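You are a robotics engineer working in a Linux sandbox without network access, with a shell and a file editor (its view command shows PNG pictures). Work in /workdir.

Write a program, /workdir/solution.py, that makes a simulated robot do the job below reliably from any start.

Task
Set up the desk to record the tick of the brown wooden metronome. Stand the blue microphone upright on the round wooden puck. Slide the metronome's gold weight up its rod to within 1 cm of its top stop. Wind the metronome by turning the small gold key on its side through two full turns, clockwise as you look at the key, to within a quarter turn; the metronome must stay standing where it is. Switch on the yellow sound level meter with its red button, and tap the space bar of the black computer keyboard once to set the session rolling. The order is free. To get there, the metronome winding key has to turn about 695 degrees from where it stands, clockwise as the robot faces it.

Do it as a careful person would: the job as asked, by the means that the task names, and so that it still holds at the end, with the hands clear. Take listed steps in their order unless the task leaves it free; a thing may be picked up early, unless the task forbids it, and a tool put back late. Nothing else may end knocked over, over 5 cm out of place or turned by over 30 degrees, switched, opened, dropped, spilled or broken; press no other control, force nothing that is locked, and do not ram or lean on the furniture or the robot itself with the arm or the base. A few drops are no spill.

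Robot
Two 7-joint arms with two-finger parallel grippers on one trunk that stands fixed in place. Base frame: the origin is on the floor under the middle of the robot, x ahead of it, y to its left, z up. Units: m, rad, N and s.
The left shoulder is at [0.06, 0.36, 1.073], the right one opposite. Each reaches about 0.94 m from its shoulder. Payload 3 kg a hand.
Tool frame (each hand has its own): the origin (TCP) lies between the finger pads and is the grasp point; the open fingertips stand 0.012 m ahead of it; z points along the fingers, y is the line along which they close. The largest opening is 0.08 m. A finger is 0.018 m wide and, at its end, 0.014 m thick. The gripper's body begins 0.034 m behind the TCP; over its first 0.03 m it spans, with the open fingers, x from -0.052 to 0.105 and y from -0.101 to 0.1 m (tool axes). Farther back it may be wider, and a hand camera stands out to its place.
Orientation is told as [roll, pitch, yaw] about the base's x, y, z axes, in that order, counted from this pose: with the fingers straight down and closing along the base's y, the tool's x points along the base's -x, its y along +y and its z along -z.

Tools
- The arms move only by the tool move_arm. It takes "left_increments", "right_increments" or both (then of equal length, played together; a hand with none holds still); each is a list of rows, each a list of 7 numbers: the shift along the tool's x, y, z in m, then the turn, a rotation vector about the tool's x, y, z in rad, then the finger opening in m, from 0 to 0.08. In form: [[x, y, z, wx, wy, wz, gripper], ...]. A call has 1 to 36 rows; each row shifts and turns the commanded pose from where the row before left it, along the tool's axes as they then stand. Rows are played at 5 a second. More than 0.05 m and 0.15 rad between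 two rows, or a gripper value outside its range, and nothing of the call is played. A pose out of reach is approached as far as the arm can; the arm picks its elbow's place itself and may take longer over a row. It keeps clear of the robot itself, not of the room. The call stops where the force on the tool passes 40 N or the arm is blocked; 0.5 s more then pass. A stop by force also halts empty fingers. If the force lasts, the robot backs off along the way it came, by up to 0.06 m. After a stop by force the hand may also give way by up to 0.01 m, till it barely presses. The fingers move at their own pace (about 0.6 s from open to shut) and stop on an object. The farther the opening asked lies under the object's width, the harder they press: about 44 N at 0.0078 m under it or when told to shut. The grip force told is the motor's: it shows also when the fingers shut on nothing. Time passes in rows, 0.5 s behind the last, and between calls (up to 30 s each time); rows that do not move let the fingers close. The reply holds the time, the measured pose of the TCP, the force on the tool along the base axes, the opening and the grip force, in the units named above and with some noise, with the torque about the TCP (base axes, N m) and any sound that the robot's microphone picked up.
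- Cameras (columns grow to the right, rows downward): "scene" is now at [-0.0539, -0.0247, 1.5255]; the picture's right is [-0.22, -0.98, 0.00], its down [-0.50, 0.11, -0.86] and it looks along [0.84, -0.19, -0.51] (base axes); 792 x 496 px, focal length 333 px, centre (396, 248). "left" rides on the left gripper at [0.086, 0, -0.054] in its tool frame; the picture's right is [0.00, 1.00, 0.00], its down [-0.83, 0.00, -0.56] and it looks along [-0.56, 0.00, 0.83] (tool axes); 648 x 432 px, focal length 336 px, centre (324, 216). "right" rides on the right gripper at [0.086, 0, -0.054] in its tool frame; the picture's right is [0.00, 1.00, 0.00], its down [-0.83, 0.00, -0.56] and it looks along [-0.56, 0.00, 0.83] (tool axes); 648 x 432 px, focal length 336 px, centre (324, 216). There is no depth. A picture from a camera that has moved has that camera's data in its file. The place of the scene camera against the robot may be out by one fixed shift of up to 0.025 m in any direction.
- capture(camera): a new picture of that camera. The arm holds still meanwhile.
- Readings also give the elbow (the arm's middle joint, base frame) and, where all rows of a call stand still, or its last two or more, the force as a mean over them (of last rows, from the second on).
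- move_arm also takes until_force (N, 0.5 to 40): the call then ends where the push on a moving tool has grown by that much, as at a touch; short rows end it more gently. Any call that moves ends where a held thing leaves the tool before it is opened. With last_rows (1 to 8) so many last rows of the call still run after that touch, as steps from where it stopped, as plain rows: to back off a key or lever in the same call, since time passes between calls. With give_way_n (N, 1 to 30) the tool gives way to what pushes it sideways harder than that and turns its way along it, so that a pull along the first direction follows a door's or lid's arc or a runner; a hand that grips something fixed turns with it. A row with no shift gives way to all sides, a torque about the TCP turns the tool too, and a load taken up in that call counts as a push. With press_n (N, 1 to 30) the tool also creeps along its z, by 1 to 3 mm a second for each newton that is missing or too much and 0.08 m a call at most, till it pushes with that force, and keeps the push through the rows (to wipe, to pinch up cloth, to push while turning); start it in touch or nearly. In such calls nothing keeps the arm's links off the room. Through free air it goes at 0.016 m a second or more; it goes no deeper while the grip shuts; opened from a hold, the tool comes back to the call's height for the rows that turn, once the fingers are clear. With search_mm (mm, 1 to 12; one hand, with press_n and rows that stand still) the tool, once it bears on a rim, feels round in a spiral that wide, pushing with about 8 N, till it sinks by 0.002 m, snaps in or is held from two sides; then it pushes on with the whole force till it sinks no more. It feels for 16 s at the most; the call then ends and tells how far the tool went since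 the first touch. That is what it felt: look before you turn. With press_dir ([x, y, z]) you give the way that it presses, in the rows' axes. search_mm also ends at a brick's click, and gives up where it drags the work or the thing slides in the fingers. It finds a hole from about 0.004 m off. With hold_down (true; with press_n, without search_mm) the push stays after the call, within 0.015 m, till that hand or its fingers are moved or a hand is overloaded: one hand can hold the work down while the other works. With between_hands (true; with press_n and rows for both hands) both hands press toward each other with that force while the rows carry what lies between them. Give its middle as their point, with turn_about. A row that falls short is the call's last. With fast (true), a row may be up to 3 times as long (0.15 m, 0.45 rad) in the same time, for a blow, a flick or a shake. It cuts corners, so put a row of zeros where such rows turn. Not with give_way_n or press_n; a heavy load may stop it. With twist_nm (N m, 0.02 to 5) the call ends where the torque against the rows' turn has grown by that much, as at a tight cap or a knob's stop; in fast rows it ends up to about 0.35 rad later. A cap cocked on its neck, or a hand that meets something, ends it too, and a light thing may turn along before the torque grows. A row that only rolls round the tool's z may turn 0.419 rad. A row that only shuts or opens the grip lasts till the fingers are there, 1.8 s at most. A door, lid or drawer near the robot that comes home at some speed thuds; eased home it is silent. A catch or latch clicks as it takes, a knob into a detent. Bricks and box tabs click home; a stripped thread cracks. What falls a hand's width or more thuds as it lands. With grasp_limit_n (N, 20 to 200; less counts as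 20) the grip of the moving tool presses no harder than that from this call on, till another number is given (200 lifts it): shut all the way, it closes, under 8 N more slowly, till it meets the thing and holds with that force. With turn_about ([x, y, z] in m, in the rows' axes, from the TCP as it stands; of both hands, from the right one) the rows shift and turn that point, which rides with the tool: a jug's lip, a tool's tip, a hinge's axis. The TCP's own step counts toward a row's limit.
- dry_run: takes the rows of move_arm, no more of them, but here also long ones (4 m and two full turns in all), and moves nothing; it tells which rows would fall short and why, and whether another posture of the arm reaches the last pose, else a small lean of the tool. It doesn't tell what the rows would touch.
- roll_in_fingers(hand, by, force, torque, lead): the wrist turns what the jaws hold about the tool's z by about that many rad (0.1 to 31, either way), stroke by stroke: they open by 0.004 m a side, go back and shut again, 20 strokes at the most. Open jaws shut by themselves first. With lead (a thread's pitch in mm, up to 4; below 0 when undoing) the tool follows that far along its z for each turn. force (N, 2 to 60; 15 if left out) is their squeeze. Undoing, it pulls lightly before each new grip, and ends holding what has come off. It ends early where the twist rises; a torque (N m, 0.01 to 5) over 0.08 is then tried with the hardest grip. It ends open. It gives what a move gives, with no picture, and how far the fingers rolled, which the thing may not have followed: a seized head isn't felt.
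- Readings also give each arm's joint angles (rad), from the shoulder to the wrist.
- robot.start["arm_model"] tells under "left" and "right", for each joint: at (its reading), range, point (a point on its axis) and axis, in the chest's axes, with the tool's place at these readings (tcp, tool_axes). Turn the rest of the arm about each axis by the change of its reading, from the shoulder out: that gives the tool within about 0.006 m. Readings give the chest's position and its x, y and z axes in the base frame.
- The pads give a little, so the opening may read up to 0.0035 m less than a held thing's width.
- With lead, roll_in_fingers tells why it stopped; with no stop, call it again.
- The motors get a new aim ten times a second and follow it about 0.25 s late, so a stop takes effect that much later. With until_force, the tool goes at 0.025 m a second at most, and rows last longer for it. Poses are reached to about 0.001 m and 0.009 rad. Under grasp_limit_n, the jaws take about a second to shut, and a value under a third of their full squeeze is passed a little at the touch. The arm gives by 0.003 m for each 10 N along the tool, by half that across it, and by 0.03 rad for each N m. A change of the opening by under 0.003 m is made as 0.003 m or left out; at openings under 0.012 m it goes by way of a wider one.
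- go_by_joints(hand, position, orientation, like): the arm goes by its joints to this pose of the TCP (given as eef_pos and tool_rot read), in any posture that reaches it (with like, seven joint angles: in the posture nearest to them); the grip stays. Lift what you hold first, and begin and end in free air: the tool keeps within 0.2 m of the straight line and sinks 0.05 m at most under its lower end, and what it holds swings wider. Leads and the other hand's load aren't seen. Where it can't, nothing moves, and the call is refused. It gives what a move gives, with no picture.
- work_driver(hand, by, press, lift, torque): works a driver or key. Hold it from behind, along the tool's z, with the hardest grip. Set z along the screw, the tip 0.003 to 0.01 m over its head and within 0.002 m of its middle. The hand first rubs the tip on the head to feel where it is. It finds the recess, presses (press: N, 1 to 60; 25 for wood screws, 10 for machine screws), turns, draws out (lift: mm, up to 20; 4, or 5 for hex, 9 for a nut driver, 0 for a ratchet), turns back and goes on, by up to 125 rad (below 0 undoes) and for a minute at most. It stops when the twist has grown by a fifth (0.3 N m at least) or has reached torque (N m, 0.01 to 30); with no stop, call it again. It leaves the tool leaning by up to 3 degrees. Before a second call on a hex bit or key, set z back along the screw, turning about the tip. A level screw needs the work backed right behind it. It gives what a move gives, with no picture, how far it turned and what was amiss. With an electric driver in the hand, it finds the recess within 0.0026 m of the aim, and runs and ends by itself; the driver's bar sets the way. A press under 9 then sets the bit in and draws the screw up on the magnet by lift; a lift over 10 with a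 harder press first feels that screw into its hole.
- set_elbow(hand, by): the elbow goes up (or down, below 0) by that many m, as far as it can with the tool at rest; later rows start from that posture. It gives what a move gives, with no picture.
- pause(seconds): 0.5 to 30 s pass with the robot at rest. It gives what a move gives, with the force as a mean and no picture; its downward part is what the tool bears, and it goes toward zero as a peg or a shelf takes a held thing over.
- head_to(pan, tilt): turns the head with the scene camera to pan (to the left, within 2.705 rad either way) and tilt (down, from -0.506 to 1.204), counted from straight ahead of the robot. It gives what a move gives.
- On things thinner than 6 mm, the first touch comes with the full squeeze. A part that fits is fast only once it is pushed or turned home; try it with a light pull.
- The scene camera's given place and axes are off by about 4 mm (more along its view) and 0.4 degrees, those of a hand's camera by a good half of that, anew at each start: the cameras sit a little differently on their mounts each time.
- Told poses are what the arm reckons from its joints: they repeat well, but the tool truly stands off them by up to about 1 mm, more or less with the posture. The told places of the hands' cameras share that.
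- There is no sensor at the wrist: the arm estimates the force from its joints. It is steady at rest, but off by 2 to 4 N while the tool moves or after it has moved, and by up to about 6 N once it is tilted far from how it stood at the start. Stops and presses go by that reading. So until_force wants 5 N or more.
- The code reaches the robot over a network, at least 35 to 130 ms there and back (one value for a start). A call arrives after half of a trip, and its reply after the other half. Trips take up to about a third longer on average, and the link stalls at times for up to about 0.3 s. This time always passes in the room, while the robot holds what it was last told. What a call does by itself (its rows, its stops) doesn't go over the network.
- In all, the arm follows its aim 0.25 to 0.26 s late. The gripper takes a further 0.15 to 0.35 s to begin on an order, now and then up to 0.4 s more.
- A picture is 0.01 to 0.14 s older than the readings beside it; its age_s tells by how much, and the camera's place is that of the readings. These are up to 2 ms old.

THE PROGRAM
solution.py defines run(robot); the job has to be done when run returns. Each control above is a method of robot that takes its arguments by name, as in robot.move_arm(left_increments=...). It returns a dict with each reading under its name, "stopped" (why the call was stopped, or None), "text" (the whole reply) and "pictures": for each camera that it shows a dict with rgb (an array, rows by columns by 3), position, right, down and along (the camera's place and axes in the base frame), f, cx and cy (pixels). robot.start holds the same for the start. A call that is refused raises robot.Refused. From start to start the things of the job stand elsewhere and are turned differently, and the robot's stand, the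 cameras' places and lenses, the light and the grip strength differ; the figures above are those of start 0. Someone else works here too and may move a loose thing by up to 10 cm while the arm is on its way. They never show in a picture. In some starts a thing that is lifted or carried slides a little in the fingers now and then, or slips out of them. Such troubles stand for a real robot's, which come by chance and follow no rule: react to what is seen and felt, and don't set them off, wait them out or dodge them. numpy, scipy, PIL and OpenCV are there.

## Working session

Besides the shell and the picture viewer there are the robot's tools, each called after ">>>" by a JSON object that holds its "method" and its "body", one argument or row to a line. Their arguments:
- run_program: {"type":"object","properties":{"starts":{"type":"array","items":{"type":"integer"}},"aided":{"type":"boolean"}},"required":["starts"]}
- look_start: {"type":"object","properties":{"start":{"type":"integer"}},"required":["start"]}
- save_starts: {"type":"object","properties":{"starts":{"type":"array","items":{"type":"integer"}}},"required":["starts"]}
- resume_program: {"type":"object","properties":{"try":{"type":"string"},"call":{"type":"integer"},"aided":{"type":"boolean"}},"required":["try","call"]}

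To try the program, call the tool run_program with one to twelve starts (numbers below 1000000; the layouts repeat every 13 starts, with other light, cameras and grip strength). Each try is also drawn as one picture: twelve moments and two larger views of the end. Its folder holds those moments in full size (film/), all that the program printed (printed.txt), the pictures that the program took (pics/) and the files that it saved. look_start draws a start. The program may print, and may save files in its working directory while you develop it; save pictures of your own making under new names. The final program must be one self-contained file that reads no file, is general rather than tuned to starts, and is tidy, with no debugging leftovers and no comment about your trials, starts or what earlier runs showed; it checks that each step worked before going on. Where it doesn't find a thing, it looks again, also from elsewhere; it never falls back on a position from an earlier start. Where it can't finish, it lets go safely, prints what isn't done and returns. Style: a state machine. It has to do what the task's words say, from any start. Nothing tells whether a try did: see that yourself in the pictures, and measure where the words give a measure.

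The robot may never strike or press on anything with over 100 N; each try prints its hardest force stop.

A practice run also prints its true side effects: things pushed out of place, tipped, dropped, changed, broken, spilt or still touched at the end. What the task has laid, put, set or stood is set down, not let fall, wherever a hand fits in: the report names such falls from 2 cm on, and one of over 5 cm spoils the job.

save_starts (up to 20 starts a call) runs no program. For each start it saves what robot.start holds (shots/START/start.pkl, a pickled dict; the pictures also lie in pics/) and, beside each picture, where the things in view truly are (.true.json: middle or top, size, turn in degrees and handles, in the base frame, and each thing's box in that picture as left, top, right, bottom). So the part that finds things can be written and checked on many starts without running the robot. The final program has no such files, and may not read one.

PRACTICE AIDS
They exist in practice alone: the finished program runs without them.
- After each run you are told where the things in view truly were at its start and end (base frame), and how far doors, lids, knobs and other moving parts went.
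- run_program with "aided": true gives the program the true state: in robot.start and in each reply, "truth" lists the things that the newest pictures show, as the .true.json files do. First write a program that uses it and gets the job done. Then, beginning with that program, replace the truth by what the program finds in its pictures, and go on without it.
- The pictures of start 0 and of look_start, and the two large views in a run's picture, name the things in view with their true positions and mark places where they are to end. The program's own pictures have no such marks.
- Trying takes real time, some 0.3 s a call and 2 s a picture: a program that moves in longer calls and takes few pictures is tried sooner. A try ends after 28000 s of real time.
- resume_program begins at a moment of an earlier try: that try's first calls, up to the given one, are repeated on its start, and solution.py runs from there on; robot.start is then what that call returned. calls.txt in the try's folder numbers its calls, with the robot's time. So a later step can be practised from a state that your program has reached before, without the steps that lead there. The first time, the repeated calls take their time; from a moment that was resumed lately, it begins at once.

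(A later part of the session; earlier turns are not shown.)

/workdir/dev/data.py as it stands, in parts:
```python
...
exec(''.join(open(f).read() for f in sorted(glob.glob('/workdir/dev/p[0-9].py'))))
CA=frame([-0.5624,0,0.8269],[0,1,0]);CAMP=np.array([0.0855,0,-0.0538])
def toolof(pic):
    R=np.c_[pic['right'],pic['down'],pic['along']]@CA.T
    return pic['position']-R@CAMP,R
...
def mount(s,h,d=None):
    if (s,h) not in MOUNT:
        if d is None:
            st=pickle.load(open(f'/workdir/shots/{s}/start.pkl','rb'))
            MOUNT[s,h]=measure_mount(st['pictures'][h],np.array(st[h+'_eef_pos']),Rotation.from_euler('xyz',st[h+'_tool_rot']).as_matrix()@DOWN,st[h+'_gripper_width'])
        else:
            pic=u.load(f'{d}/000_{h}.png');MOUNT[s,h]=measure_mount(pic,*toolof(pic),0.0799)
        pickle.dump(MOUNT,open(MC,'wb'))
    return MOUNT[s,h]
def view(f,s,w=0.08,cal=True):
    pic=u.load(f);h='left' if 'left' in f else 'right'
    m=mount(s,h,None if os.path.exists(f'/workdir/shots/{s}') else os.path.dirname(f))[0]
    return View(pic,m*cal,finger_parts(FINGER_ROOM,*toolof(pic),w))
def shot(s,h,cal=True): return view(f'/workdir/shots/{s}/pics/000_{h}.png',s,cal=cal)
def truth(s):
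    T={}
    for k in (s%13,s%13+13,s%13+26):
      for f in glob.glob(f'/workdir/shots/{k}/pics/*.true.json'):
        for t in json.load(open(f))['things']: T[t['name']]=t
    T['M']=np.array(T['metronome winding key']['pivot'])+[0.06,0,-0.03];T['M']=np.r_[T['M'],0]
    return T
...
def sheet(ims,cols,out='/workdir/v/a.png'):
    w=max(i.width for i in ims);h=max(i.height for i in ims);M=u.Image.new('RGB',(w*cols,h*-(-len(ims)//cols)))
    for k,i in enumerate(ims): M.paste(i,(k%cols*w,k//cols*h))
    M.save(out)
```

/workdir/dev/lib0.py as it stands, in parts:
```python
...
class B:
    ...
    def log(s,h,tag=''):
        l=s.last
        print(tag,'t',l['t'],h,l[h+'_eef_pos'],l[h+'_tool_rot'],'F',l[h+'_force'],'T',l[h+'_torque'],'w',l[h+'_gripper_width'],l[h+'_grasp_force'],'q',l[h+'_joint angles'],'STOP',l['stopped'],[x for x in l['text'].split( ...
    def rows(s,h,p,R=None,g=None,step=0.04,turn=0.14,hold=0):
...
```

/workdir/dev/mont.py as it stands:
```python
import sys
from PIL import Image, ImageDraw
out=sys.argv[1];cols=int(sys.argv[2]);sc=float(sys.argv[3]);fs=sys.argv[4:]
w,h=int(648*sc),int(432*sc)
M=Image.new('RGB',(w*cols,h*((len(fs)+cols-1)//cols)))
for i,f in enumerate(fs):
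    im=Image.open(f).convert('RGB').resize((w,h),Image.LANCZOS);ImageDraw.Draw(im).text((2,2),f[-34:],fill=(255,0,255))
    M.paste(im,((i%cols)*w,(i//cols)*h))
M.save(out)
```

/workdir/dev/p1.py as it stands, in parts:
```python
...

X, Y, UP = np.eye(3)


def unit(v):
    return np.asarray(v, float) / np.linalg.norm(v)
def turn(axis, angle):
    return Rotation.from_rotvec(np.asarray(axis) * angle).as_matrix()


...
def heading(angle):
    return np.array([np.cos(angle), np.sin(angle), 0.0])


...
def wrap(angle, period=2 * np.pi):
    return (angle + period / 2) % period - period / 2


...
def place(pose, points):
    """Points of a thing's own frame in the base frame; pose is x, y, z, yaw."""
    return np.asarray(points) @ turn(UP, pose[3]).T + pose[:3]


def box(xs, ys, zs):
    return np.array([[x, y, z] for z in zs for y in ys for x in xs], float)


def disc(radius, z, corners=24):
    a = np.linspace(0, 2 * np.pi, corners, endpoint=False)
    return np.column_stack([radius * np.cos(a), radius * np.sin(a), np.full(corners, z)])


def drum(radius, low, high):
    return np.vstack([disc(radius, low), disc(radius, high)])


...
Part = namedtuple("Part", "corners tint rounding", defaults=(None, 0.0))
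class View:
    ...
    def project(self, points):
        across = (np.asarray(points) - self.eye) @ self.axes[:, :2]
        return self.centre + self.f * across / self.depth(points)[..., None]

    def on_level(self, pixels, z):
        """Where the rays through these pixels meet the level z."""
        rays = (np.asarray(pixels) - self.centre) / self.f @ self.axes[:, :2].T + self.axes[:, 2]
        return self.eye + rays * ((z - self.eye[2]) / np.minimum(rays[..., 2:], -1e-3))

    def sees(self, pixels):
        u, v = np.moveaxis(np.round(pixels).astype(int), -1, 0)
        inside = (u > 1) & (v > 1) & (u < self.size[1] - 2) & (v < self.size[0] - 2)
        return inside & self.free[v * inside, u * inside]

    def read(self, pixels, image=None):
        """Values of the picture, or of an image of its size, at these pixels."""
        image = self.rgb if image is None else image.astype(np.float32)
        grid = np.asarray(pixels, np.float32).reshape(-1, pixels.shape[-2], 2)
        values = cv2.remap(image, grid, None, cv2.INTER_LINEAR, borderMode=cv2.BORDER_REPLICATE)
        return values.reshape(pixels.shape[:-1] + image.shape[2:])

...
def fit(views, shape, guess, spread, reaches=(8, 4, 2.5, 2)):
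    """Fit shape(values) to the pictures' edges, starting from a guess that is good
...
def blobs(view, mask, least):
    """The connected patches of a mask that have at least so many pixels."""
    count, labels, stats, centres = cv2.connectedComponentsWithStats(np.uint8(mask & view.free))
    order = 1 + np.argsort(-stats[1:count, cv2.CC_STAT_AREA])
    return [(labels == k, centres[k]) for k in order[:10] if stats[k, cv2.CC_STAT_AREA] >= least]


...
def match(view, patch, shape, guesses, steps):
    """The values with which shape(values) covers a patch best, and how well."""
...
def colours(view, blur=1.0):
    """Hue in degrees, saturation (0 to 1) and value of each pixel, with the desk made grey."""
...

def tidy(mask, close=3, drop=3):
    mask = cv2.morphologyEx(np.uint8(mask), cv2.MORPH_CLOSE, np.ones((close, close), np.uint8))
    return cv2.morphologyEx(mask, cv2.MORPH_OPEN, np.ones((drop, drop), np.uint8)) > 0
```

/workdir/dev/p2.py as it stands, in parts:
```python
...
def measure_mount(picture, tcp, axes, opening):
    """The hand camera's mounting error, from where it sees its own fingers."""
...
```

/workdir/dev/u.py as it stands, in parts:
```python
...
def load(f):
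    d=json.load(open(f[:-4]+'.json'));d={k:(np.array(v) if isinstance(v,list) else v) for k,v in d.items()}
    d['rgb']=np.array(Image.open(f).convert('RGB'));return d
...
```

```bash
cd /workdir/dev; rm mounts.pkl; python3 - <<'E'
s=open('data.py').read()
a=s.index("        if d is None:");b=s.index("        pickle.dump")
s=s[:a]+"        pic=u.load(f'{d or f\"/workdir/shots/{s}/pics\"}/000_{h}.png');MOUNT[s,h]=measure_mount(pic,*toolof(pic),0.0799)\n"+s[b:]
s=s.replace("""pic=u.load(f'{d or f"/workdir/shots/{s}/pics"}/000_{h}.png')""","""pic=u.load((d or f'/workdir/shots/{s}/pics')+f'/000_{h}.png')""")
open('data.py','w').write(s)
E
sed -i "s/^d,s=fit(V,shape,g,.*/d,s=fit(V,shape,g,[.003]*len(g),(6,4,2.5,2));print(dict(zip(names,d.round(4).tolist())),s)/" t3.py; python3 t3.py
```

```text
(array([ 0.0003, -0.0012,  0.0013, -0.0007, -0.0002, -0.0006]), 0.8619246861924686)
{'fx': 0.0535, 'fy0': -0.0409, 'fy1': 0.0387, 'tx': 0.0157, 'ty0': 0.0042, 'ty1': 0.0388, 'h': 0.1985, 'lx': 0.0533, 'ly': 0.0595, 'lz': 0.0353, 'cx': 0.0107, 'cz0': 0.0668, 'cz1': 0.1852} 0.6657824933687002
('003_start0', '013', 0.08) [-1.7  0.9  1.6  0. ] 0.83
('003_start0', '016', 0.08) [-0.6 -0.8  0.1  0.3] 0.88
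('003_start0', '018', 0.08) [-0.6  1.4  1.3 -0. ] 0.78
('003_start0', '020', 0.036) [-0.5  1.5  0.9  0.3] 0.76
('003_start0', '027', 0.036) [-0.9 -0.5  1.1 -0.1] 0.94
('003_start0', '030', 0.025) [-0.3 -0.5 -0.  -0.2] 0.97
('003_start0', '032', 0.012) [-0.2 -0.1 -0.  -0.1] 0.87
('004_start0', '006', 0.034) [-0.1  0.3  0.1 -0. ] 0.77
('004_start0', '026', 0.011) [ 1.2 -0.6 -0.2  1.2] 0.72
('004_start0', '042', 0.012) [-0.6 -0.2 -0.1 -1.7] 0.68
('004_start0', '000', 0.08) [-2.1  0.6  0.3  0.2] 0.9
```

View /workdir/v/a.png

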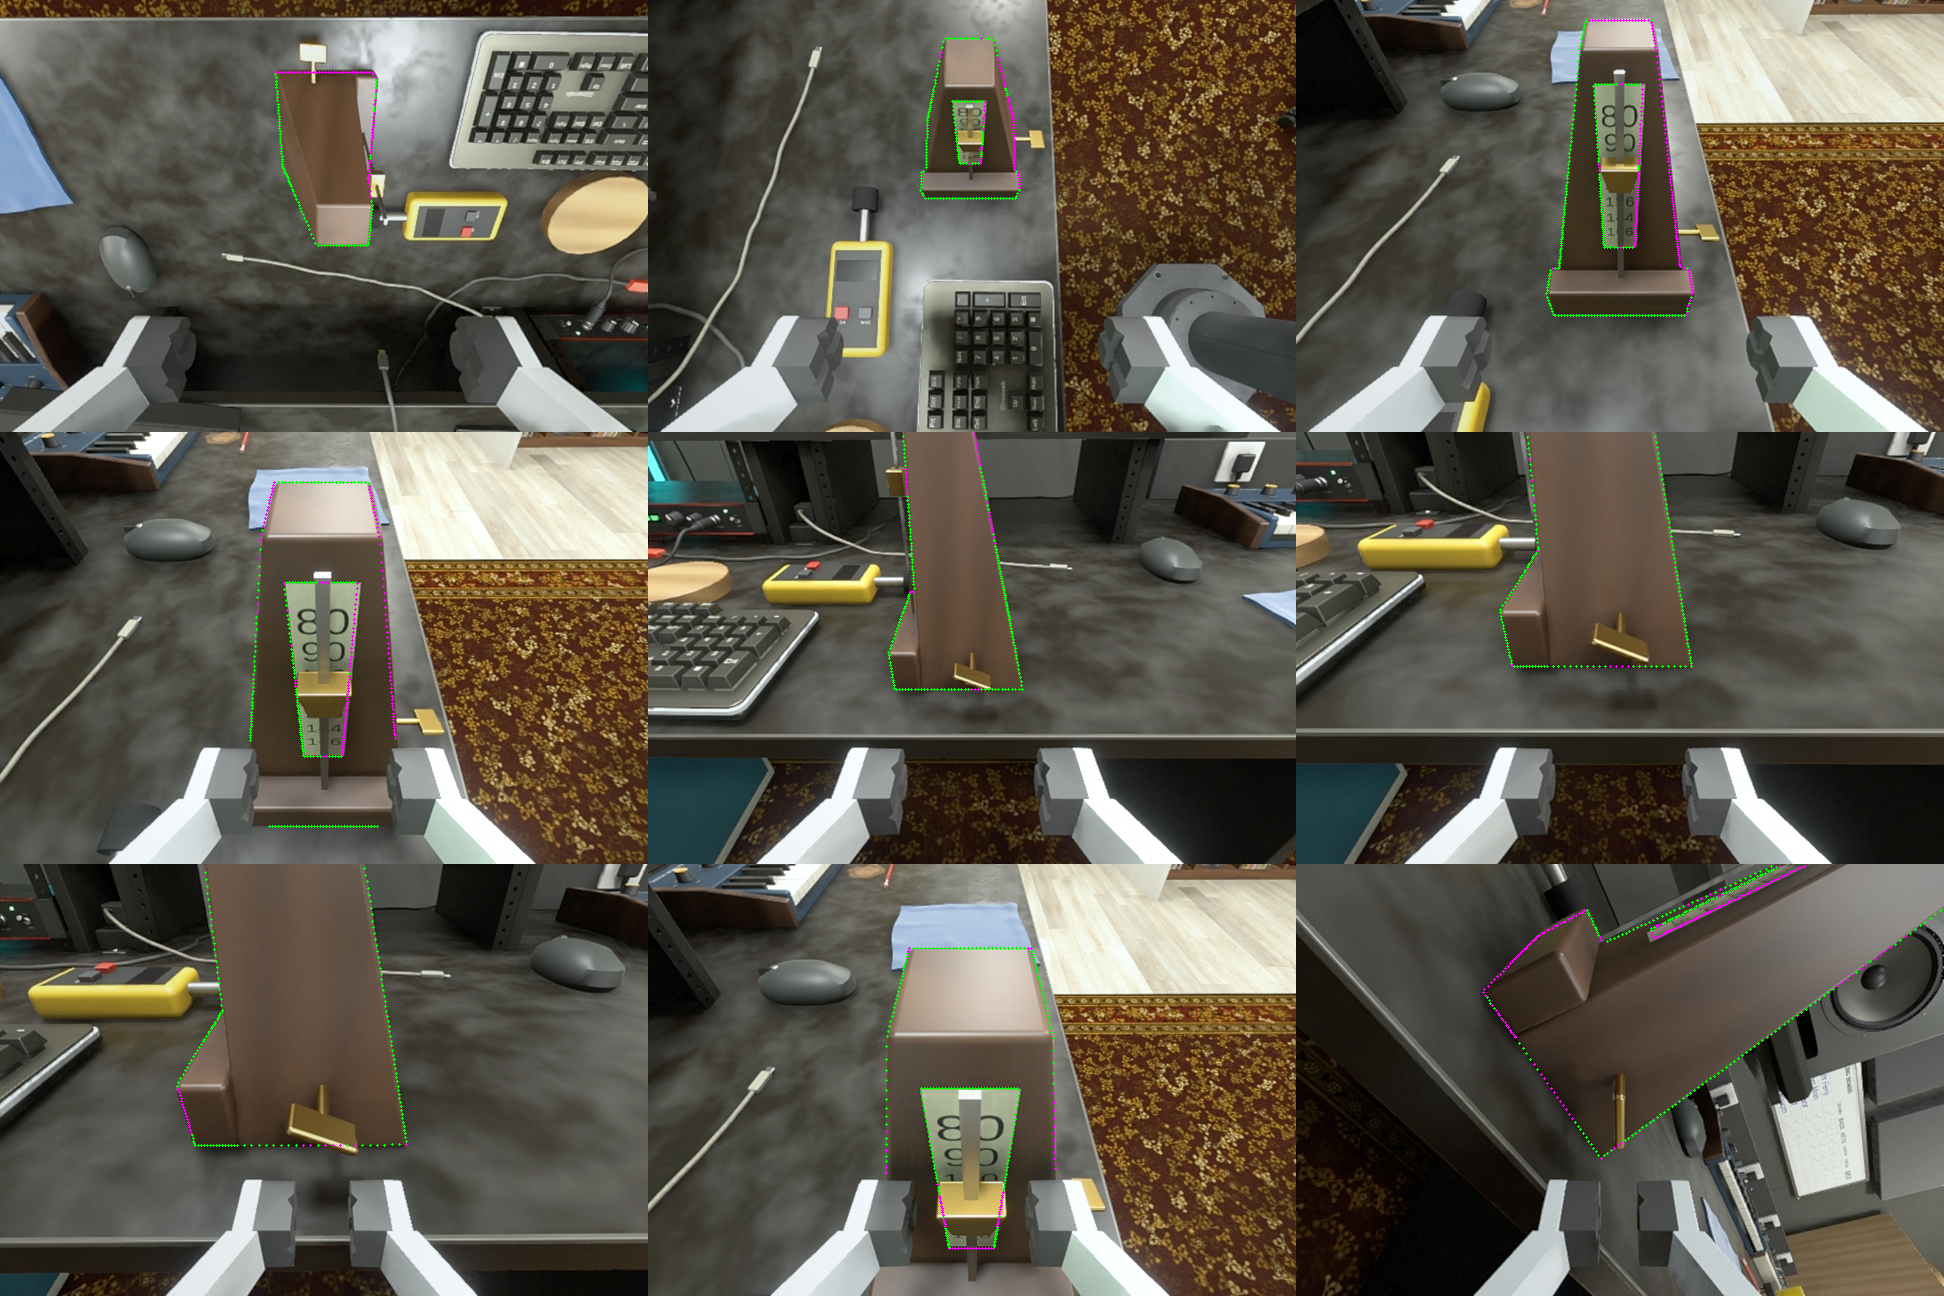

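```bash
cd /workdir/dev; cat >> data.py <<'E'
def rect(v,x0,x1,y0,y1,z,k,grid=0.01,lab=0.02):
    xs=np.arange(x1,x0,-1e-3/k);ys=np.arange(y1,y0,-1e-3/k);G=np.stack(np.broadcast_arrays(xs[:,None],ys[None],z),-1)
    im=u.Image.fromarray(np.uint8(255*(v.read(v.project(G))/255).clip(0,1)**.7));d=u.ImageDraw.Draw(im)
    if grid:
      for x in np.arange(np.ceil(x0/grid),x1/grid)*grid:
        for y in np.arange(np.ceil(y0/grid),y1/grid)*grid:
            a,b=(y1-y)*1e3*k,(x1-x)*1e3*k;d.point([(a,b),(a+1,b),(a,b+1),(a+1,b+1)],fill=(0,255,255))
      for x in np.arange(np.ceil(x0/lab),x1/lab)*lab: d.text((0,(x1-x)*1e3*k-5),f'{x:.2f}',fill=(0,255,255))
      for y in np.arange(np.ceil(y0/lab),y1/lab)*lab: d.text(((y1-y)*1e3*k-10,0),f'{y:.2f}',fill=(0,255,255))
    return im
E
cat > t6.py <<'E'
from data import *
R='/workdir/runs/'
T=truth(1);b=np.array(T['level meter power button']['handles'][0]);print(b,T['space bar']['handles'])
a=[rect(view(R+f'005_start1/pics/{n}_right.png',1,w),b[0]-.06,b[0]+.04,b[1]-.11,b[1]+.06,0.79,4.5) for n,w in (('006',.08),('012',.08))]
k=[rect(view(R+'003_start0/pics/002_left.png',0),.6,.77,-.19,.29,0.79,3.2),rect(view(R+'003_start0/pics/000_right.png',0),.6,.77,-.19,.29,0.79,3.2)]
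sheet(a,2,'/workdir/v/b.png');sheet(k,1)
E
python3 t6.py
```

```text
[ 0.882 -0.09   0.794] [[0.688, 0.18, 0.79]]
```

View /workdir/v/a.png

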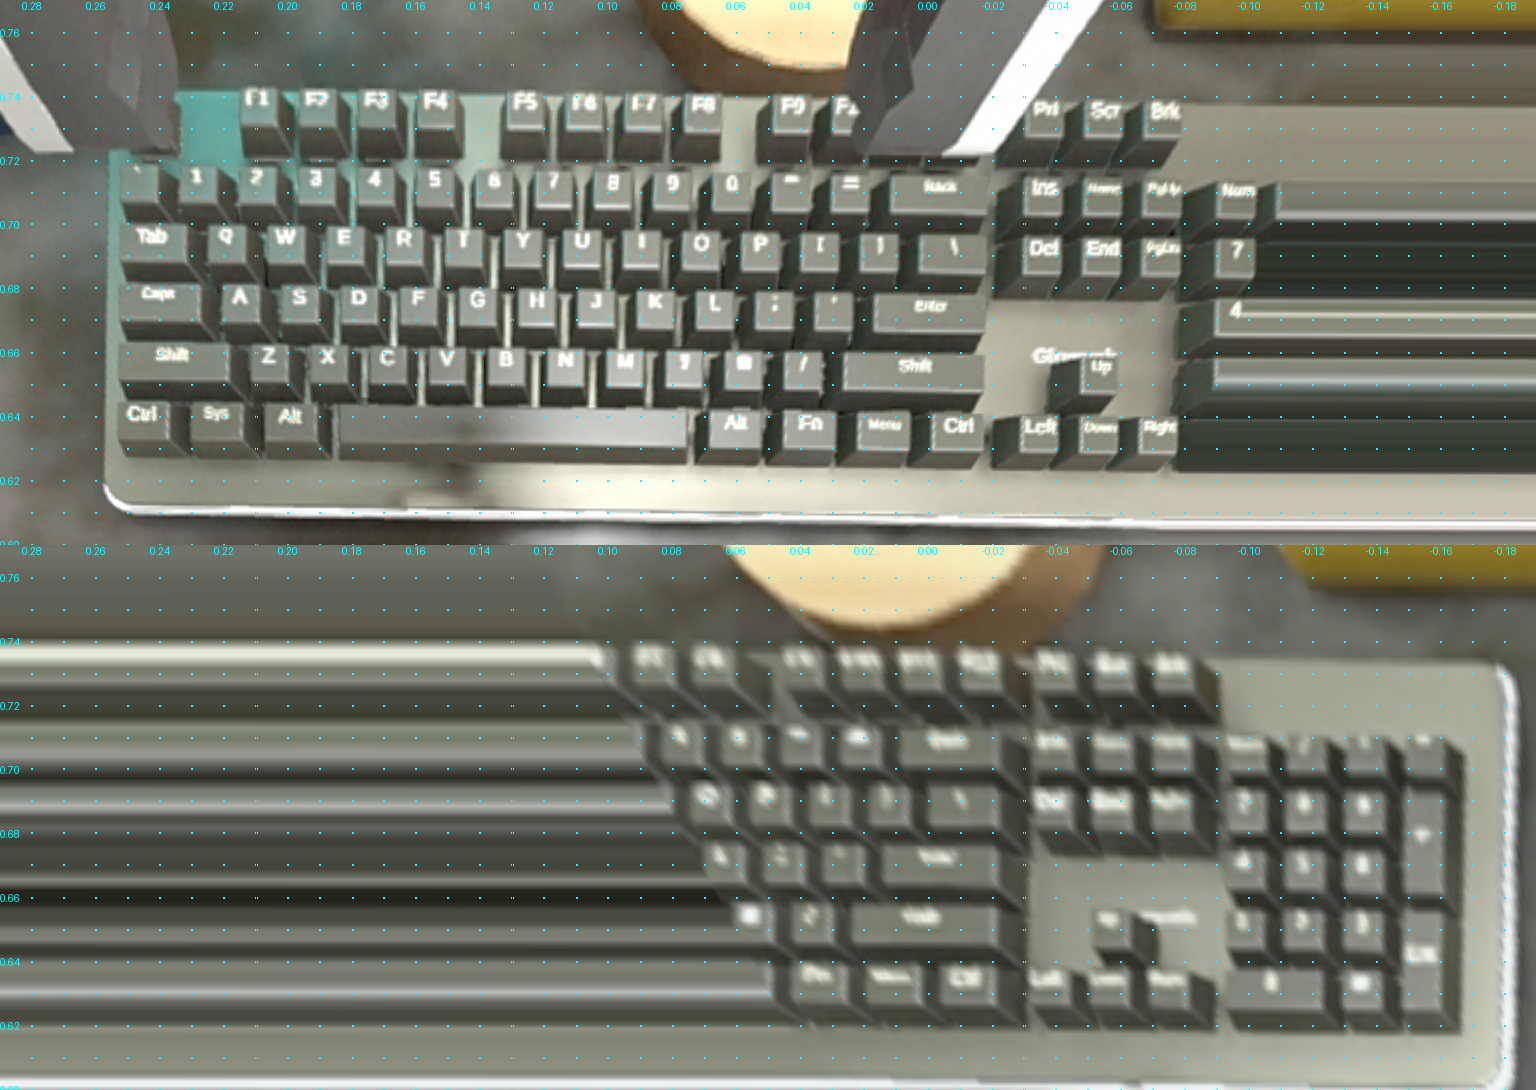

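View /workdir/v/b.png

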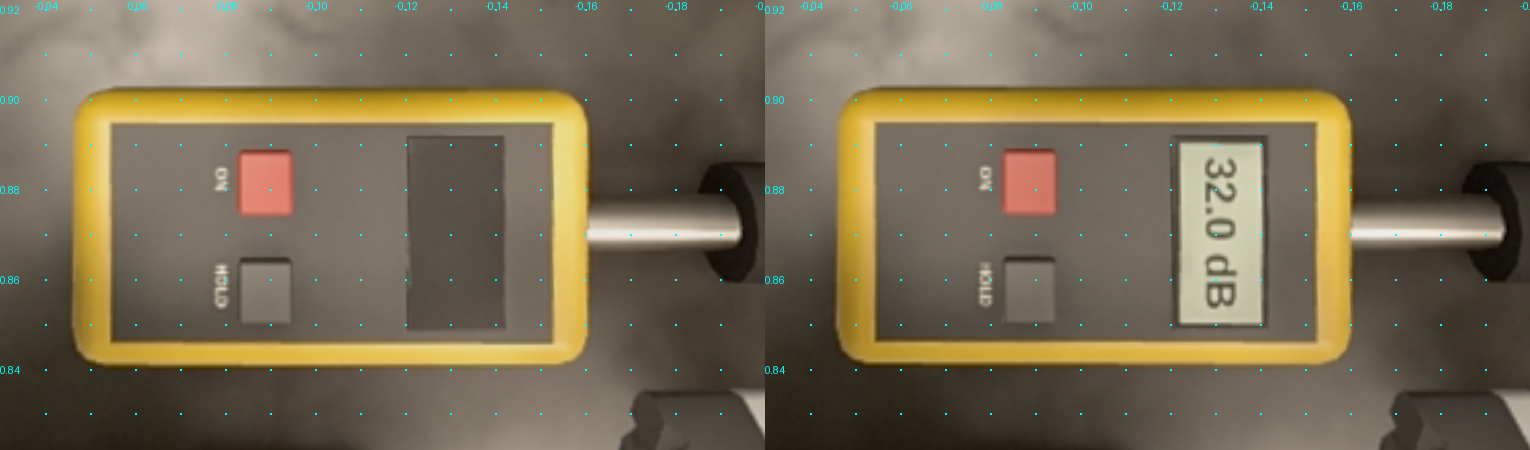

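```bash
cd /workdir/dev; python3 - <<'E'
s=open('p1.py').read()
s=s.replace('''def tidy(mask''','''def scan(view, image, level, marks, yaws):
    """Where on a level a flat pattern matches an image of the picture's size best.
    Each mark of the pattern is x, y and a weight. Gives the pose and its score."""
    cell = 0.002
    xs, ys = (np.arange(low, high, cell) for low, high in WORKSPACE)
    pixels = view.project(np.stack(np.broadcast_arrays(xs[:, None], ys, level), axis=-1))
    flat = cv2.GaussianBlur(view.read(pixels, image) * view.sees(pixels), (0, 0), 0.8)
    best = (None, -np.inf)
    for yaw in yaws:
        cells = np.round(marks[:, :2] @ turn(UP, yaw)[:2, :2].T / cell).astype(int)
        half = np.abs(cells).max(0)
        kernel = np.zeros(2 * half + 1, np.float32)
        np.add.at(kernel, tuple((cells + half).T), marks[:, 2])
        scores = cv2.filter2D(flat, -1, kernel, borderType=cv2.BORDER_CONSTANT)
        i, j = np.unravel_index(np.argmax(scores), scores.shape)
        if scores[i, j] > best[1]:
            best = (np.array([xs[i], ys[j], level, yaw]), float(scores[i, j]))
    return best


def pattern(plus, minus):
    """Marks that score the mean over one set of points less that over another."""
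    return np.vstack([np.column_stack([points[:, :2], np.full(len(points), sign / len(points))])
                      for points, sign in ((plus, 1), (minus, -1))])


def tidy(mask''')
s=s.replace('''X, Y, UP = np.eye(3)
''','''X, Y, UP = np.eye(3)
DESK = 0.76
WORKSPACE = ((0.45, 1.05), (-0.7, 0.7))
''')
s=s.replace('''def drum(''','''def border(xs, ys, z=0.0, count=10):
    """Points round a rectangle."""
    return np.vstack([box(np.linspace(*xs, count), ys, (z,)), box(xs, np.linspace(*ys, count), (z,))])


def drum(''')
open('p1.py','w').write(s)
E
cat > p3.py <<'E'
# -------------------------------------------------------------------- things
#
# Every finder takes a view and gives the thing's pose, or None.

BROWN, GOLD, BLUE = (0.9, -0.4, -0.5), (0.4, 0.35, -0.45), (-0.7, 0.0, 0.7)
RED, DARK = (0.7, -0.35, -0.35), (-0.4, -0.4, 0.1)


def placed(pose, parts):
    return [part._replace(corners=place(pose, part.corners)) for part in parts]


# The metronome's frame: origin under the key's axis, which runs along x with the
# key at -x; the rod stands before the face at +y.
METRONOME = (
    Part(np.vstack([box((-0.0525, 0.0525), (-0.0395, 0.038), (0.002,)),
                    box((-0.014, 0.014), (0.006, 0.038), (0.198,))]), BROWN, 0.002),
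    Part(box((-0.0525, 0.0525), (0.038, 0.058), (0.002, 0.034)), BROWN, 0.002))
SCALE_CARD = Part(box((-0.011, 0.011), (0.0402, 0.0405), (0.066, 0.185)), BRIGHT)


def find_metronome(view):
    hue, saturation, value = colours(view)
    brown = tidy((hue > 2) & (hue < 32) & (saturation > 0.2) & (value > 18), 3, 5)

    def shape(values):
        return placed((*values[:2], DESK, values[2]), METRONOME)

    best = (None, 0.7)
    for patch, centre in blobs(view, brown, 500):
        middle = view.on_level(centre, DESK + 0.09)
        for yaw in np.arange(4) * np.pi / 2:
            guesses = [(*(middle - 0.015 * heading(a + np.pi / 2))[:2], a) for a in yaw + np.array([-0.5, 0, 0.5])]
            best = max(best, match(view, patch, shape, guesses, (0.01, 0.01, 0.2)), key=lambda r: r[1])
    if best[0] is None:
        return None
    values, share = fit([view], shape, best[0], (0.005, 0.005, 0.08), (5, 3, 2))
    return np.array([*values[:2], DESK, wrap(values[2])]) if share > 0.5 else None


# The level meter's frame: origin on top of the red button, the display at -y.
METER_PLATE = Part(box((-0.0365, 0.0125), (-0.063, 0.035), (-0.0045,)), DARK)
METER_BUTTON = Part(box((-0.007, 0.007), (-0.006, 0.006), (-0.004, 0.0)), RED)
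METER_RIM = pattern(border((-0.0395, 0.0155), (-0.0665, 0.0385)),
                    np.vstack([border((-0.031, 0.007), (-0.058, 0.030)), border((-0.052, 0.028), (-0.079, 0.051))]))
BUTTON_HEIGHT = 0.034


def redness(view, points):
    red, green, _ = view.read(view.project(points)[None])[0].mean(0)
    return (red - green) / (red + green + 1)


def find_meter(view):
    hue, saturation, value = colours(view, 0.7)
    yellow = (hue > 35) & (hue < 70) & (saturation > 0.35) & (value > 70)
    rim = yellow | (view.rgb[..., :2].min(2) > 200)
    pose, score = scan(view, rim, DESK + BUTTON_HEIGHT - 0.005, METER_RIM, np.radians(np.arange(0, 180, 4)))
    if score < 0.4:
        return None
    pose[2] = DESK + BUTTON_HEIGHT
    opposite = np.append(place(pose, (-0.024, -0.028, 0)), pose[3] + np.pi)
    pose = max(pose, opposite, key=lambda p: redness(view, place(p, disc(0.003, 0))))

    def shape(values):
        return placed(values, (METER_PLATE, METER_BUTTON))

    pose, share = fit([view], shape, pose, (0.003, 0.003, 0.001, 0.05), (5, 3, 2))
    red = redness(view, place(pose, disc(0.003, 0))) - redness(view, place(pose, disc(0.003, 0) - 0.024 * X))
    return pose if share > 0.5 and red > 0.04 else None


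def display_glow(view, meter):
    """How much brighter the meter's display is than the plate beside it."""
    def brightness(ys):
        points = place(meter, box(np.linspace(-0.028, 0.005, 12), ys, (-0.004,)))
        return np.percentile(view.read(view.project(points)[None])[..., 1], 70)

    return brightness(np.linspace(-0.049, -0.035, 6)) / (brightness((-0.024, -0.02)) + 1)


# The puck's frame: origin in the middle of its top.
PUCK_RADIUS, PUCK_HEIGHT = 0.06, 0.02
PUCK_RIM = pattern(np.vstack([disc(PUCK_RADIUS - 0.005, 0, 48), disc(PUCK_RADIUS - 0.02, 0)]),
                   disc(PUCK_RADIUS + 0.007, 0, 48))


def find_puck(view):
    red, _, blue = np.moveaxis(view.rgb, 2, 0)
    pale_wood = np.clip((red - 2 * np.maximum(blue - red, 0) - 70) / 130, 0, 1)
    pose, score = scan(view, pale_wood, DESK + PUCK_HEIGHT, PUCK_RIM, (0.0,))

    def shape(values):
        return [Part(disc(PUCK_RADIUS, 0, 36) + [*values, pose[2]], BRIGHT)]

    values, share = fit([view], shape, pose[:2], (0.004, 0.004), (6, 4, 3))
    DBG.update(score=score,share=share)
    return np.append(values, pose[2]) if score > 0.25 and share > 0.35 else None


# The keyboard's frame: origin on top of the space bar, x toward the further rows.
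# Each row lists its keys' widths from the left; what has no lettering is negative.
KEY_PITCH, KEY_HEIGHT = 0.0187, 0.03
KEY_ROWS = {
    0: [1.25] * 3 + [-6.25] + [1.25] * 4 + [-0.25, 1, 1, 1, -0.25, 2, 1],
    1: [2.25] + [1] * 10 + [2.75, -1.25, 1, -1.25, 1, 1, 1],
    2: [1.75] + [1] * 11 + [2.25, -3.5, 1, 1, 1],
    3: [1.5] + [1] * 12 + [1.5, -0.25, 1, 1, 1, -0.25, 1, 1, 1],
    4: [1] * 13 + [2, -0.25, 1, 1, 1, -0.25, 1, 1, 1, 1],
    5.25: [1, -1] + [1] * 4 + [-0.5] + [1] * 4 + [-0.5] + [1] * 4 + [-0.25, 1, 1, 1]}
LETTERS = np.array([[row * KEY_PITCH + 0.003, (6.875 - end + width / 2) * KEY_PITCH + 0.001, 0]
                    for row, widths in KEY_ROWS.items()
                    for width, end in zip(widths, np.cumsum(np.abs(widths))) if width > 0])
BLANKS = np.vstack([LETTERS - 0.006 * X, LETTERS + 0.006 * X, box((0.003,), np.linspace(-0.05, 0.05, 24), (0,))])
KEYBOARD_EXTENT = ((-0.025, 0.12), (-0.305, 0.14))


def find_keyboard(view):
    white = np.log(view.rgb.min(2) + 12)
    blur = 0.004 * view.f / (view.eye[2] - DESK)
    lettering = np.clip((white - cv2.GaussianBlur(white, (0, 0), blur)) / 0.5, 0, 1)
    marks = pattern(LETTERS, BLANKS)
    pose, score = scan(view, lettering, DESK + KEY_HEIGHT, marks, np.radians(np.arange(-45, 45, 1)))
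    smooth = cv2.GaussianBlur(lettering, (0, 0), blur / 3)

    def mismatch(change):
        pixels = view.project(place(pose + np.insert(change, 2, 0) * 0.001 * [1, 1, 0, 10], marks * [1, 1, 0]))
        return -np.sum(view.read(pixels[None], smooth)[0] * view.sees(pixels) * marks[:, 2])

    change = minimize(mismatch, np.zeros(3), method="Nelder-Mead",
                      options={"initial_simplex": np.vstack([np.zeros(3), np.eye(3)]), "xatol": 0.05}).x
    DBG.update(score=score)
    return pose + np.insert(change, 2, 0) * 0.001 * [1, 1, 0, 10] if score > 0.08 else None


E
sed -i 's/^CA=frame/DBG={}\nCA=frame/' data.py
cat > t7.py <<'E'
from data import *
import time
def err(p,t): return 'None' if p is None else ((p-t)*[1e3,1e3,1e3,57.3][:len(p)]).round(1)
for s in range(33):
    T=truth(s);v=shot(s,'right');t0=time.time()
    a=err(find_metronome(v),T['M']);t1=time.time()
    b=err(find_meter(v),np.r_[T['level meter power button']['handles'][0],0]);t2=time.time()
    c=err(find_puck(v),np.array(T['record rest puck']['centre'])+[0,0,.01]);d=dict(DBG);t3=time.time()
    print(s,v.eye.round(2),a,b,c,round(d['score'],2),round(d['share'],2),np.diff([t0,t1,t2,t3]).round(1))
E
python3 t7.py
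```

```text
0 [ 0.4  -0.34  1.13] [-2.3  1.1  0.   0.1] [-5.8 -3.2  0.3  0. ] [-4.7 -3.3  0. ] 0.92 1.0 [0.1 0.5 0. ]
1 [ 0.4  -0.28  1.17] [-0.7  3.1  0.   1. ] [-2.6  1.4  0.3 -0.1] [-1.1  3.2  0. ] 0.48 1.0 [0.1 0.5 0. ]
2 [ 0.45 -0.32  1.17] [1.9 2.7 0.  0.5] [0.5 0.1 0.  0. ] [0.9 1.  0. ] 0.8 1.0 [0.1 0.5 0. ]
3 [ 0.37 -0.28  1.2 ] [-3.4 -1.5  0.   1.4] [-6.2 -5.3  0.2  0.2] [-5.6 -6.6  0. ] 0.48 1.0 [0.1 0.5 0. ]
4 [ 0.43 -0.34  1.21] [ 0.8  0.8  0.  -0.2] [-0.7 -3.6  0.1  0. ] [ 0.1 -3.4  0. ] 0.92 1.0 [0.1 0.5 0. ]
5 [ 0.5  -0.38  1.17] [3.6 2.8 0.  0.4] None [ 2.9 -0.5  0. ] 0.76 1.0 [0.1 0.5 0. ]
6 [ 0.45 -0.31  1.19] [0.5 3.4 0.  0.4] [-1.8  0.4  0.2  0.3] [-0.9  1.3  0. ] 0.89 1.0 [0.1 0.5 0. ]
7 [ 0.42 -0.3   1.21] [ 5.7 13.1  0.  88.9] [-2.7 -3.6  0.1 -0.1] [-1.7 -3.2  0. ] 0.79 1.0 [0.1 0.5 0. ]
8 [ 0.37 -0.3   1.17] [-1.5  1.3  0.   0.1] [-3.5 -2.8  0.   0.1] [-3.7 -3.   0. ] 0.91 1.0 [0.1 0.5 0. ]
9 [ 0.35 -0.31  1.22] [1.9 1.2 0.  0. ] [ 0.6 -1.5  0.1  0. ] [ 1.7 -0.5  0. ] 0.69 1.0 [0.1 0.5 0. ]
10 [ 0.45 -0.32  1.19] [ 1.7  1.1  0.  -0.4] [ 1.  -3.3  0.1 -0.1] [ 2.3 -3.4  0. ] 0.78 1.0 [0.1 0.6 0. ]
11 [ 0.5  -0.29  1.16] [ 1.6  1.6  0.  -0.2] [-0.7 -2.   0.2 -0. ] [ 1.  -2.1  0. ] 0.84 1.0 [0.1 0.5 0. ]
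12 [ 0.44 -0.4   1.12] [-0.8 -0.3  0.   0.4] None [-2.7 -5.1  0. ] 0.68 1.0 [0.1 0.5 0. ]
13 [ 0.48 -0.29  1.17] [-1.2  4.4  0.   0.2] [-3.7  1.5  0.1  0.2] [-2.9  2.2  0. ] 0.95 1.0 [0.1 0.5 0. ]
14 [ 0.39 -0.27  1.18] [2.2 0.4 0.  0.7] [ 2.5 -1.3  0.2 -0.5] [4.8 3.4 0. ] 0.44 1.0 [0.1 0.5 0. ]
15 [ 0.41 -0.3   1.17] [-3.4 -0.2  0.   2. ] None [-4.4 -2.9  0. ] 0.82 1.0 [0.1 0.4 0. ]
16 [ 0.4  -0.25  1.21] [ 0.9 -0.6  0.   0.3] [-1.3 -3.5  0.1  0. ] [-0.3 -3.2  0. ] 0.69 1.0 [0.1 0.4 0. ]
17 [ 0.48 -0.37  1.19] [0.3 2.6 0.  0.2] [-1.4 -1.6  0.  -0.1] [-0.8 -1.7  0. ] 0.55 1.0 [0.1 0.4 0. ]
18 [ 0.52 -0.32  1.21] [-0.6  2.5  0.   0.2] [-2.4 -1.9  0.2 -0.3] [-1.3 -1.4  0. ] 0.93 1.0 [0.1 0.4 0. ]
19 [ 0.44 -0.3   1.18] [ 2.4 -0.5  0.   0.7] [ 1.3 -3.6  0.1  0.1] [ 2.5 -3.1  0. ] 0.85 1.0 [0.1 0.4 0. ]
20 [ 0.48 -0.27  1.22] [ 7.9 13.2  0.  89.6] [ 0.9 -3.   0.1  0.1] [ 1.3 -3.1  0. ] 0.87 1.0 [0.1 0.4 0. ]
21 [ 0.48 -0.28  1.2 ] [ 6.7 16.2  0.  89.4] [-0.3  0.9  0.2 -0. ] [0.  2.2 0. ] 0.75 1.0 [0.1 0.4 0. ]
22 [ 0.42 -0.33  1.17] [-0.7  2.3  0.  -0.1] [-3.1 -1.9  0.1 -0.2] [-2.3 -1.8  0. ] 0.95 1.0 [0.1 0.4 0. ]
23 [ 0.45 -0.36  1.22] [-0.8  0.6  0.   0.2] [-3.  -3.2  0.1  0.1] [-3.  -3.1  0. ] 0.83 1.0 [0.1 0.4 0. ]
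24 [ 0.45 -0.29  1.2 ] [-0.   1.9  0.   0.6] [-3.2 -0.5  0.   0.3] [-3.3 -0.1  0. ] 0.93 1.0 [0.1 0.4 0. ]
25 [ 0.49 -0.37  1.15] [-0.2 -0.6  0.   0.5] [-2.7 -4.6  0.2 -0. ] [-1.4 -4.5  0. ] 0.94 1.0 [0.1 0.4 0. ]
26 [ 0.48 -0.31  1.23] [ 6.7 14.5  0.  89.4] [-0.5 -2.2  0.1  0. ] [-0.1 -2.   0. ] 0.94 1.0 [0.1 0.5 0. ]
27 [ 0.38 -0.23  1.2 ] [-0.3 -2.   0.  -0.3] [-2.6 -5.5  0.2  0.1] None 0.35 0.29 [0.1 0.5 0. ]
28 [ 0.46 -0.26  1.22] [2.3 2.2 0.  0.5] [0.7 0.1 0.1 0.1] [2.2 1.2 0. ] 0.95 1.0 [0.1 0.5 0. ]
29 [ 0.47 -0.33  1.18] [1.1 0.7 0.  0.6] [-1.5 -2.7  0.1  0.1] [-1. -2.  0.] 0.94 1.0 [0.1 0.5 0. ]
30 [ 0.4  -0.31  1.14] [1.7 2.9 0.  0.3] [-4.2  0.2  0.3  3.3] [0.3 1.6 0. ] 0.96 1.0 [0.1 0.5 0. ]
31 [ 0.48 -0.31  1.19] [ 0.   2.5  0.  -0. ] [-2.6 -1.8  0.1  0.1] [-2.1 -1.2  0. ] 0.87 1.0 [0.1 0.5 0. ]
32 [ 0.51 -0.3   1.18] None [-1.9 -3.3  0.1  0.4] [-2.6 -3.6  0. ] 0.87 1.0 [0.1 0.5 0. ]
```

```bash
cd /workdir; python3 dev/mont.py v/a.png 3 0.9 $(for s in 32 5 12 15 27 7; do echo shots/$s/pics/000_right.png; done)
```

```text
(no output)
```

View /workdir/v/a.png

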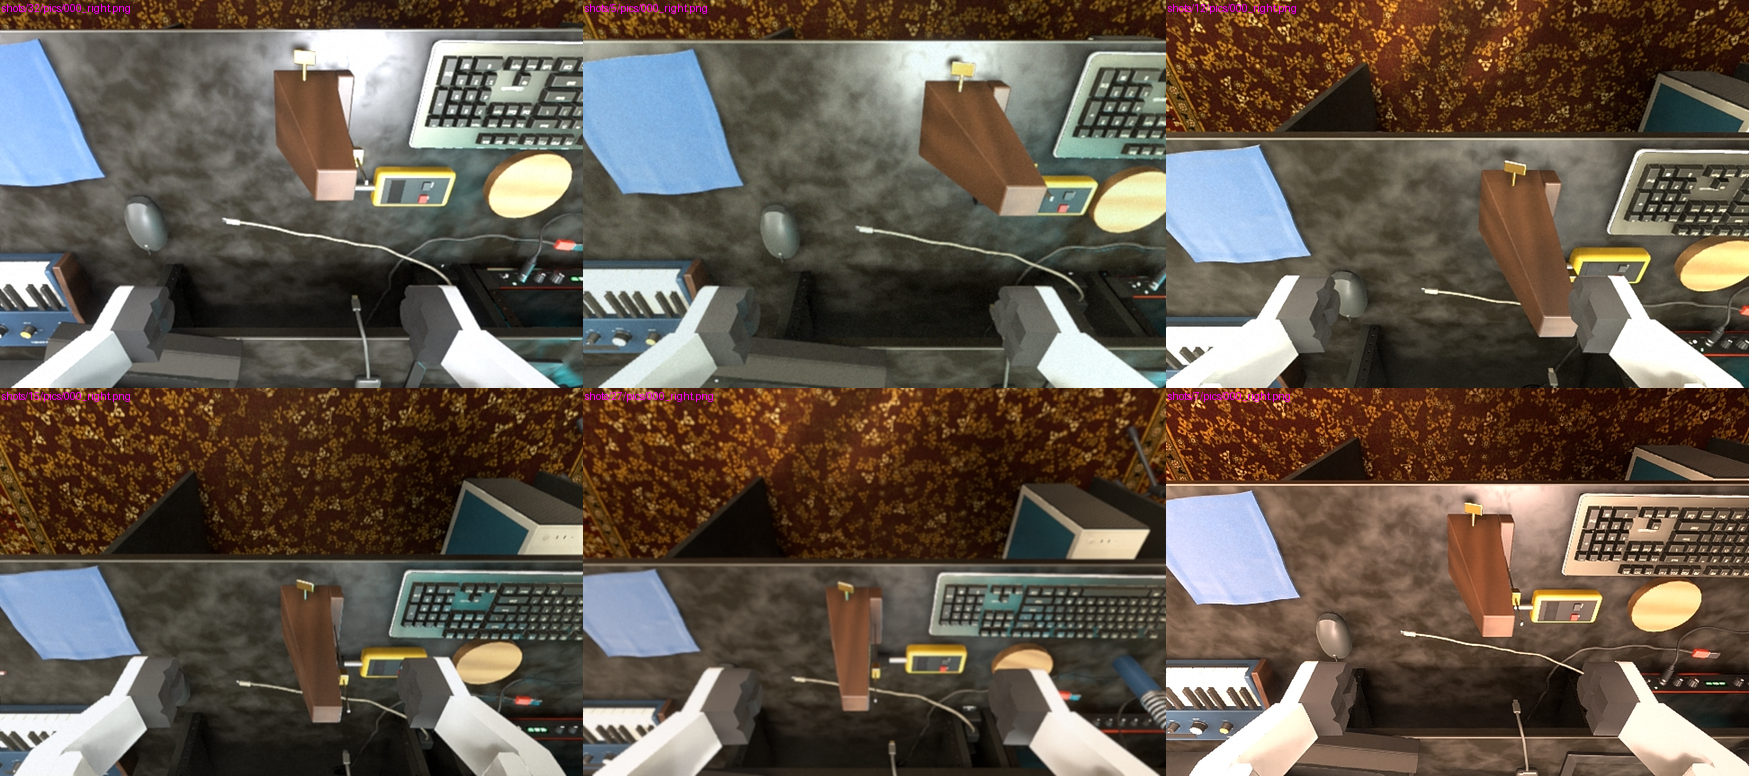

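```bash
cd /workdir; ls runs/006_start9/pics/*_left.png | tr '\n' ' '; python3 dev/mont.py v/a.png 3 0.85 runs/006_start{2,4,7,8}/pics/004_left.png runs/006_start3/pics/010_left.png runs/006_start3/pics/036_left.png $(ls runs/006_start9/pics/*_left.png | tail -2) runs/006_start5/pics/010_left.png
```

```text
runs/006_start9/pics/000_left.png runs/006_start9/pics/004_left.png runs/006_start9/pics/010_left.png runs/006_start9/pics/012_left.png runs/006_start9/pics/014_left.png runs/006_start9/pics/019_left.png runs/006_start9/pics/021_left.png runs/006_start9/pics/024_left.png runs/006_start9/pics/026_left.png runs/006_start9/pics/030_left.png runs/006_start9/pics/033_left.png runs/006_start9/pics/035_left.png Traceback (most recent call last):
  File "/workdir/dev/mont.py", line 7, in <module>
    im=Image.open(f).convert('RGB').resize((w,h),Image.LANCZOS);ImageDraw.Draw(im).text((2,2),f[-34:],fill=(255,0,255))
       ~~~~~~~~~~^^^
    fp = builtins.open(filename, "rb")
FileNotFoundError: [Errno 2] No such file or directory: 'runs/006_start5/pics/010_left.png'
```

View /workdir/v/a.png

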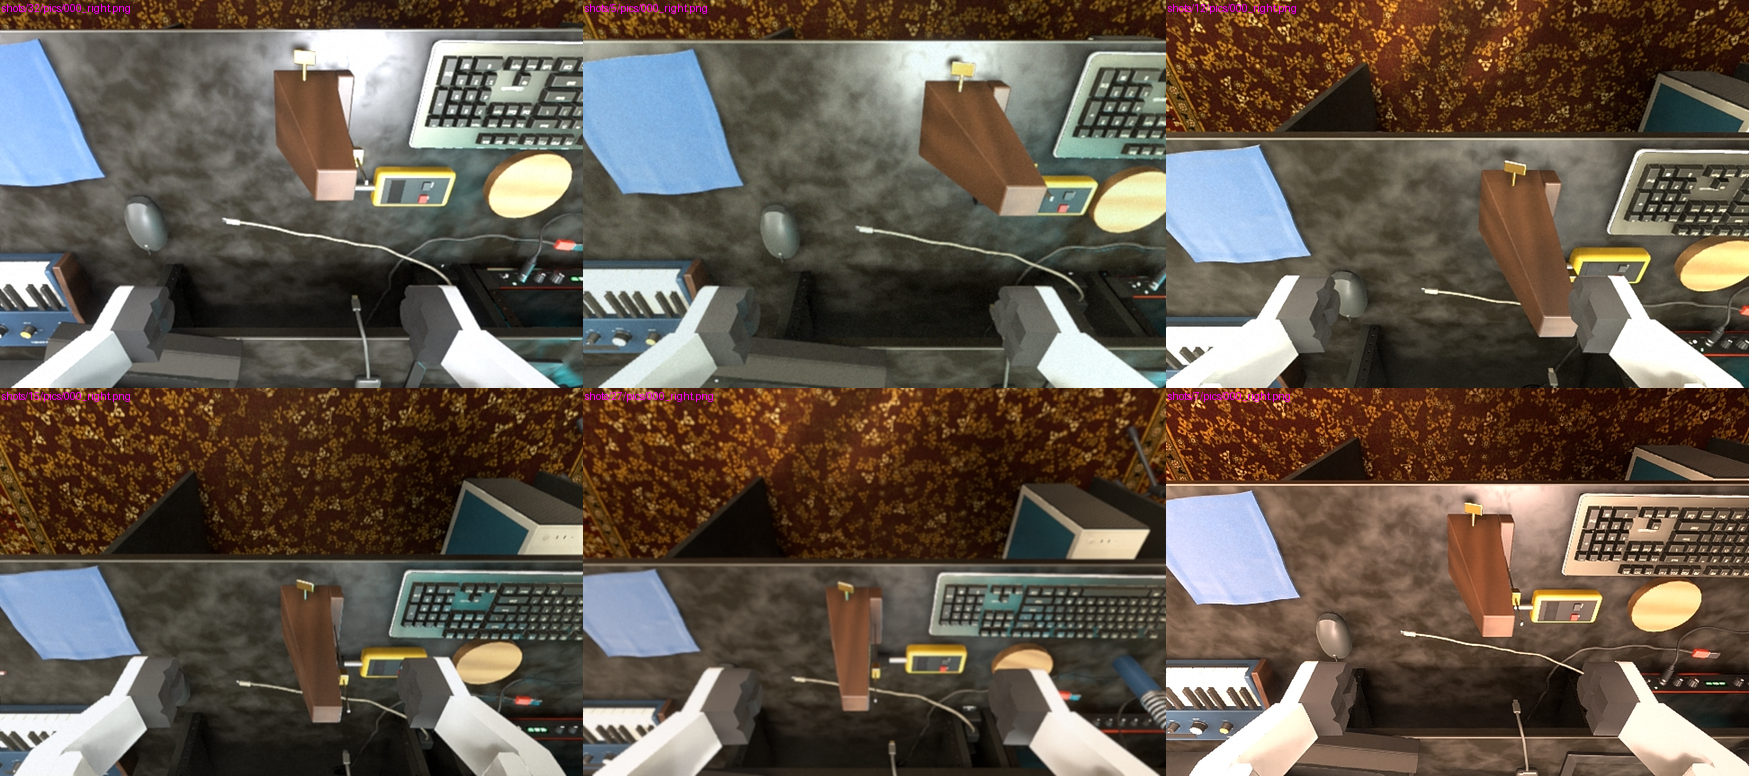

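```bash
cd /workdir; python3 dev/mont.py v/a.png 3 0.8 runs/006_start{2,4,7,8}/pics/004_left.png runs/006_start3/pics/010_left.png runs/006_start3/pics/036_left.png runs/006_start9/pics/{012,033,035}_left.png; grep -A2 "CAP" runs/006_start9/log.txt | tail -8 | cut -c1-200
```

```text
--
CAP back
   TRUE {'name': 'ribbon microphone', 'centre': [0.857, 0.207, 0.781], 'yaw': 155.0, 'tilt': 90}
   TRUE {'name': 'record rest puck', 'centre': [0.82, 0.03, 0.77], 'yaw': -90.0, 'tilt': 0}
--
CAP back2
   TRUE {'name': 'ribbon microphone', 'centre': [0.847, 0.212, 0.781], 'yaw': -23.0, 'tilt': 90}
   TRUE {'name': 'record rest puck', 'centre': [0.82, 0.03, 0.77], 'yaw': -90.0, 'tilt': 0}
```

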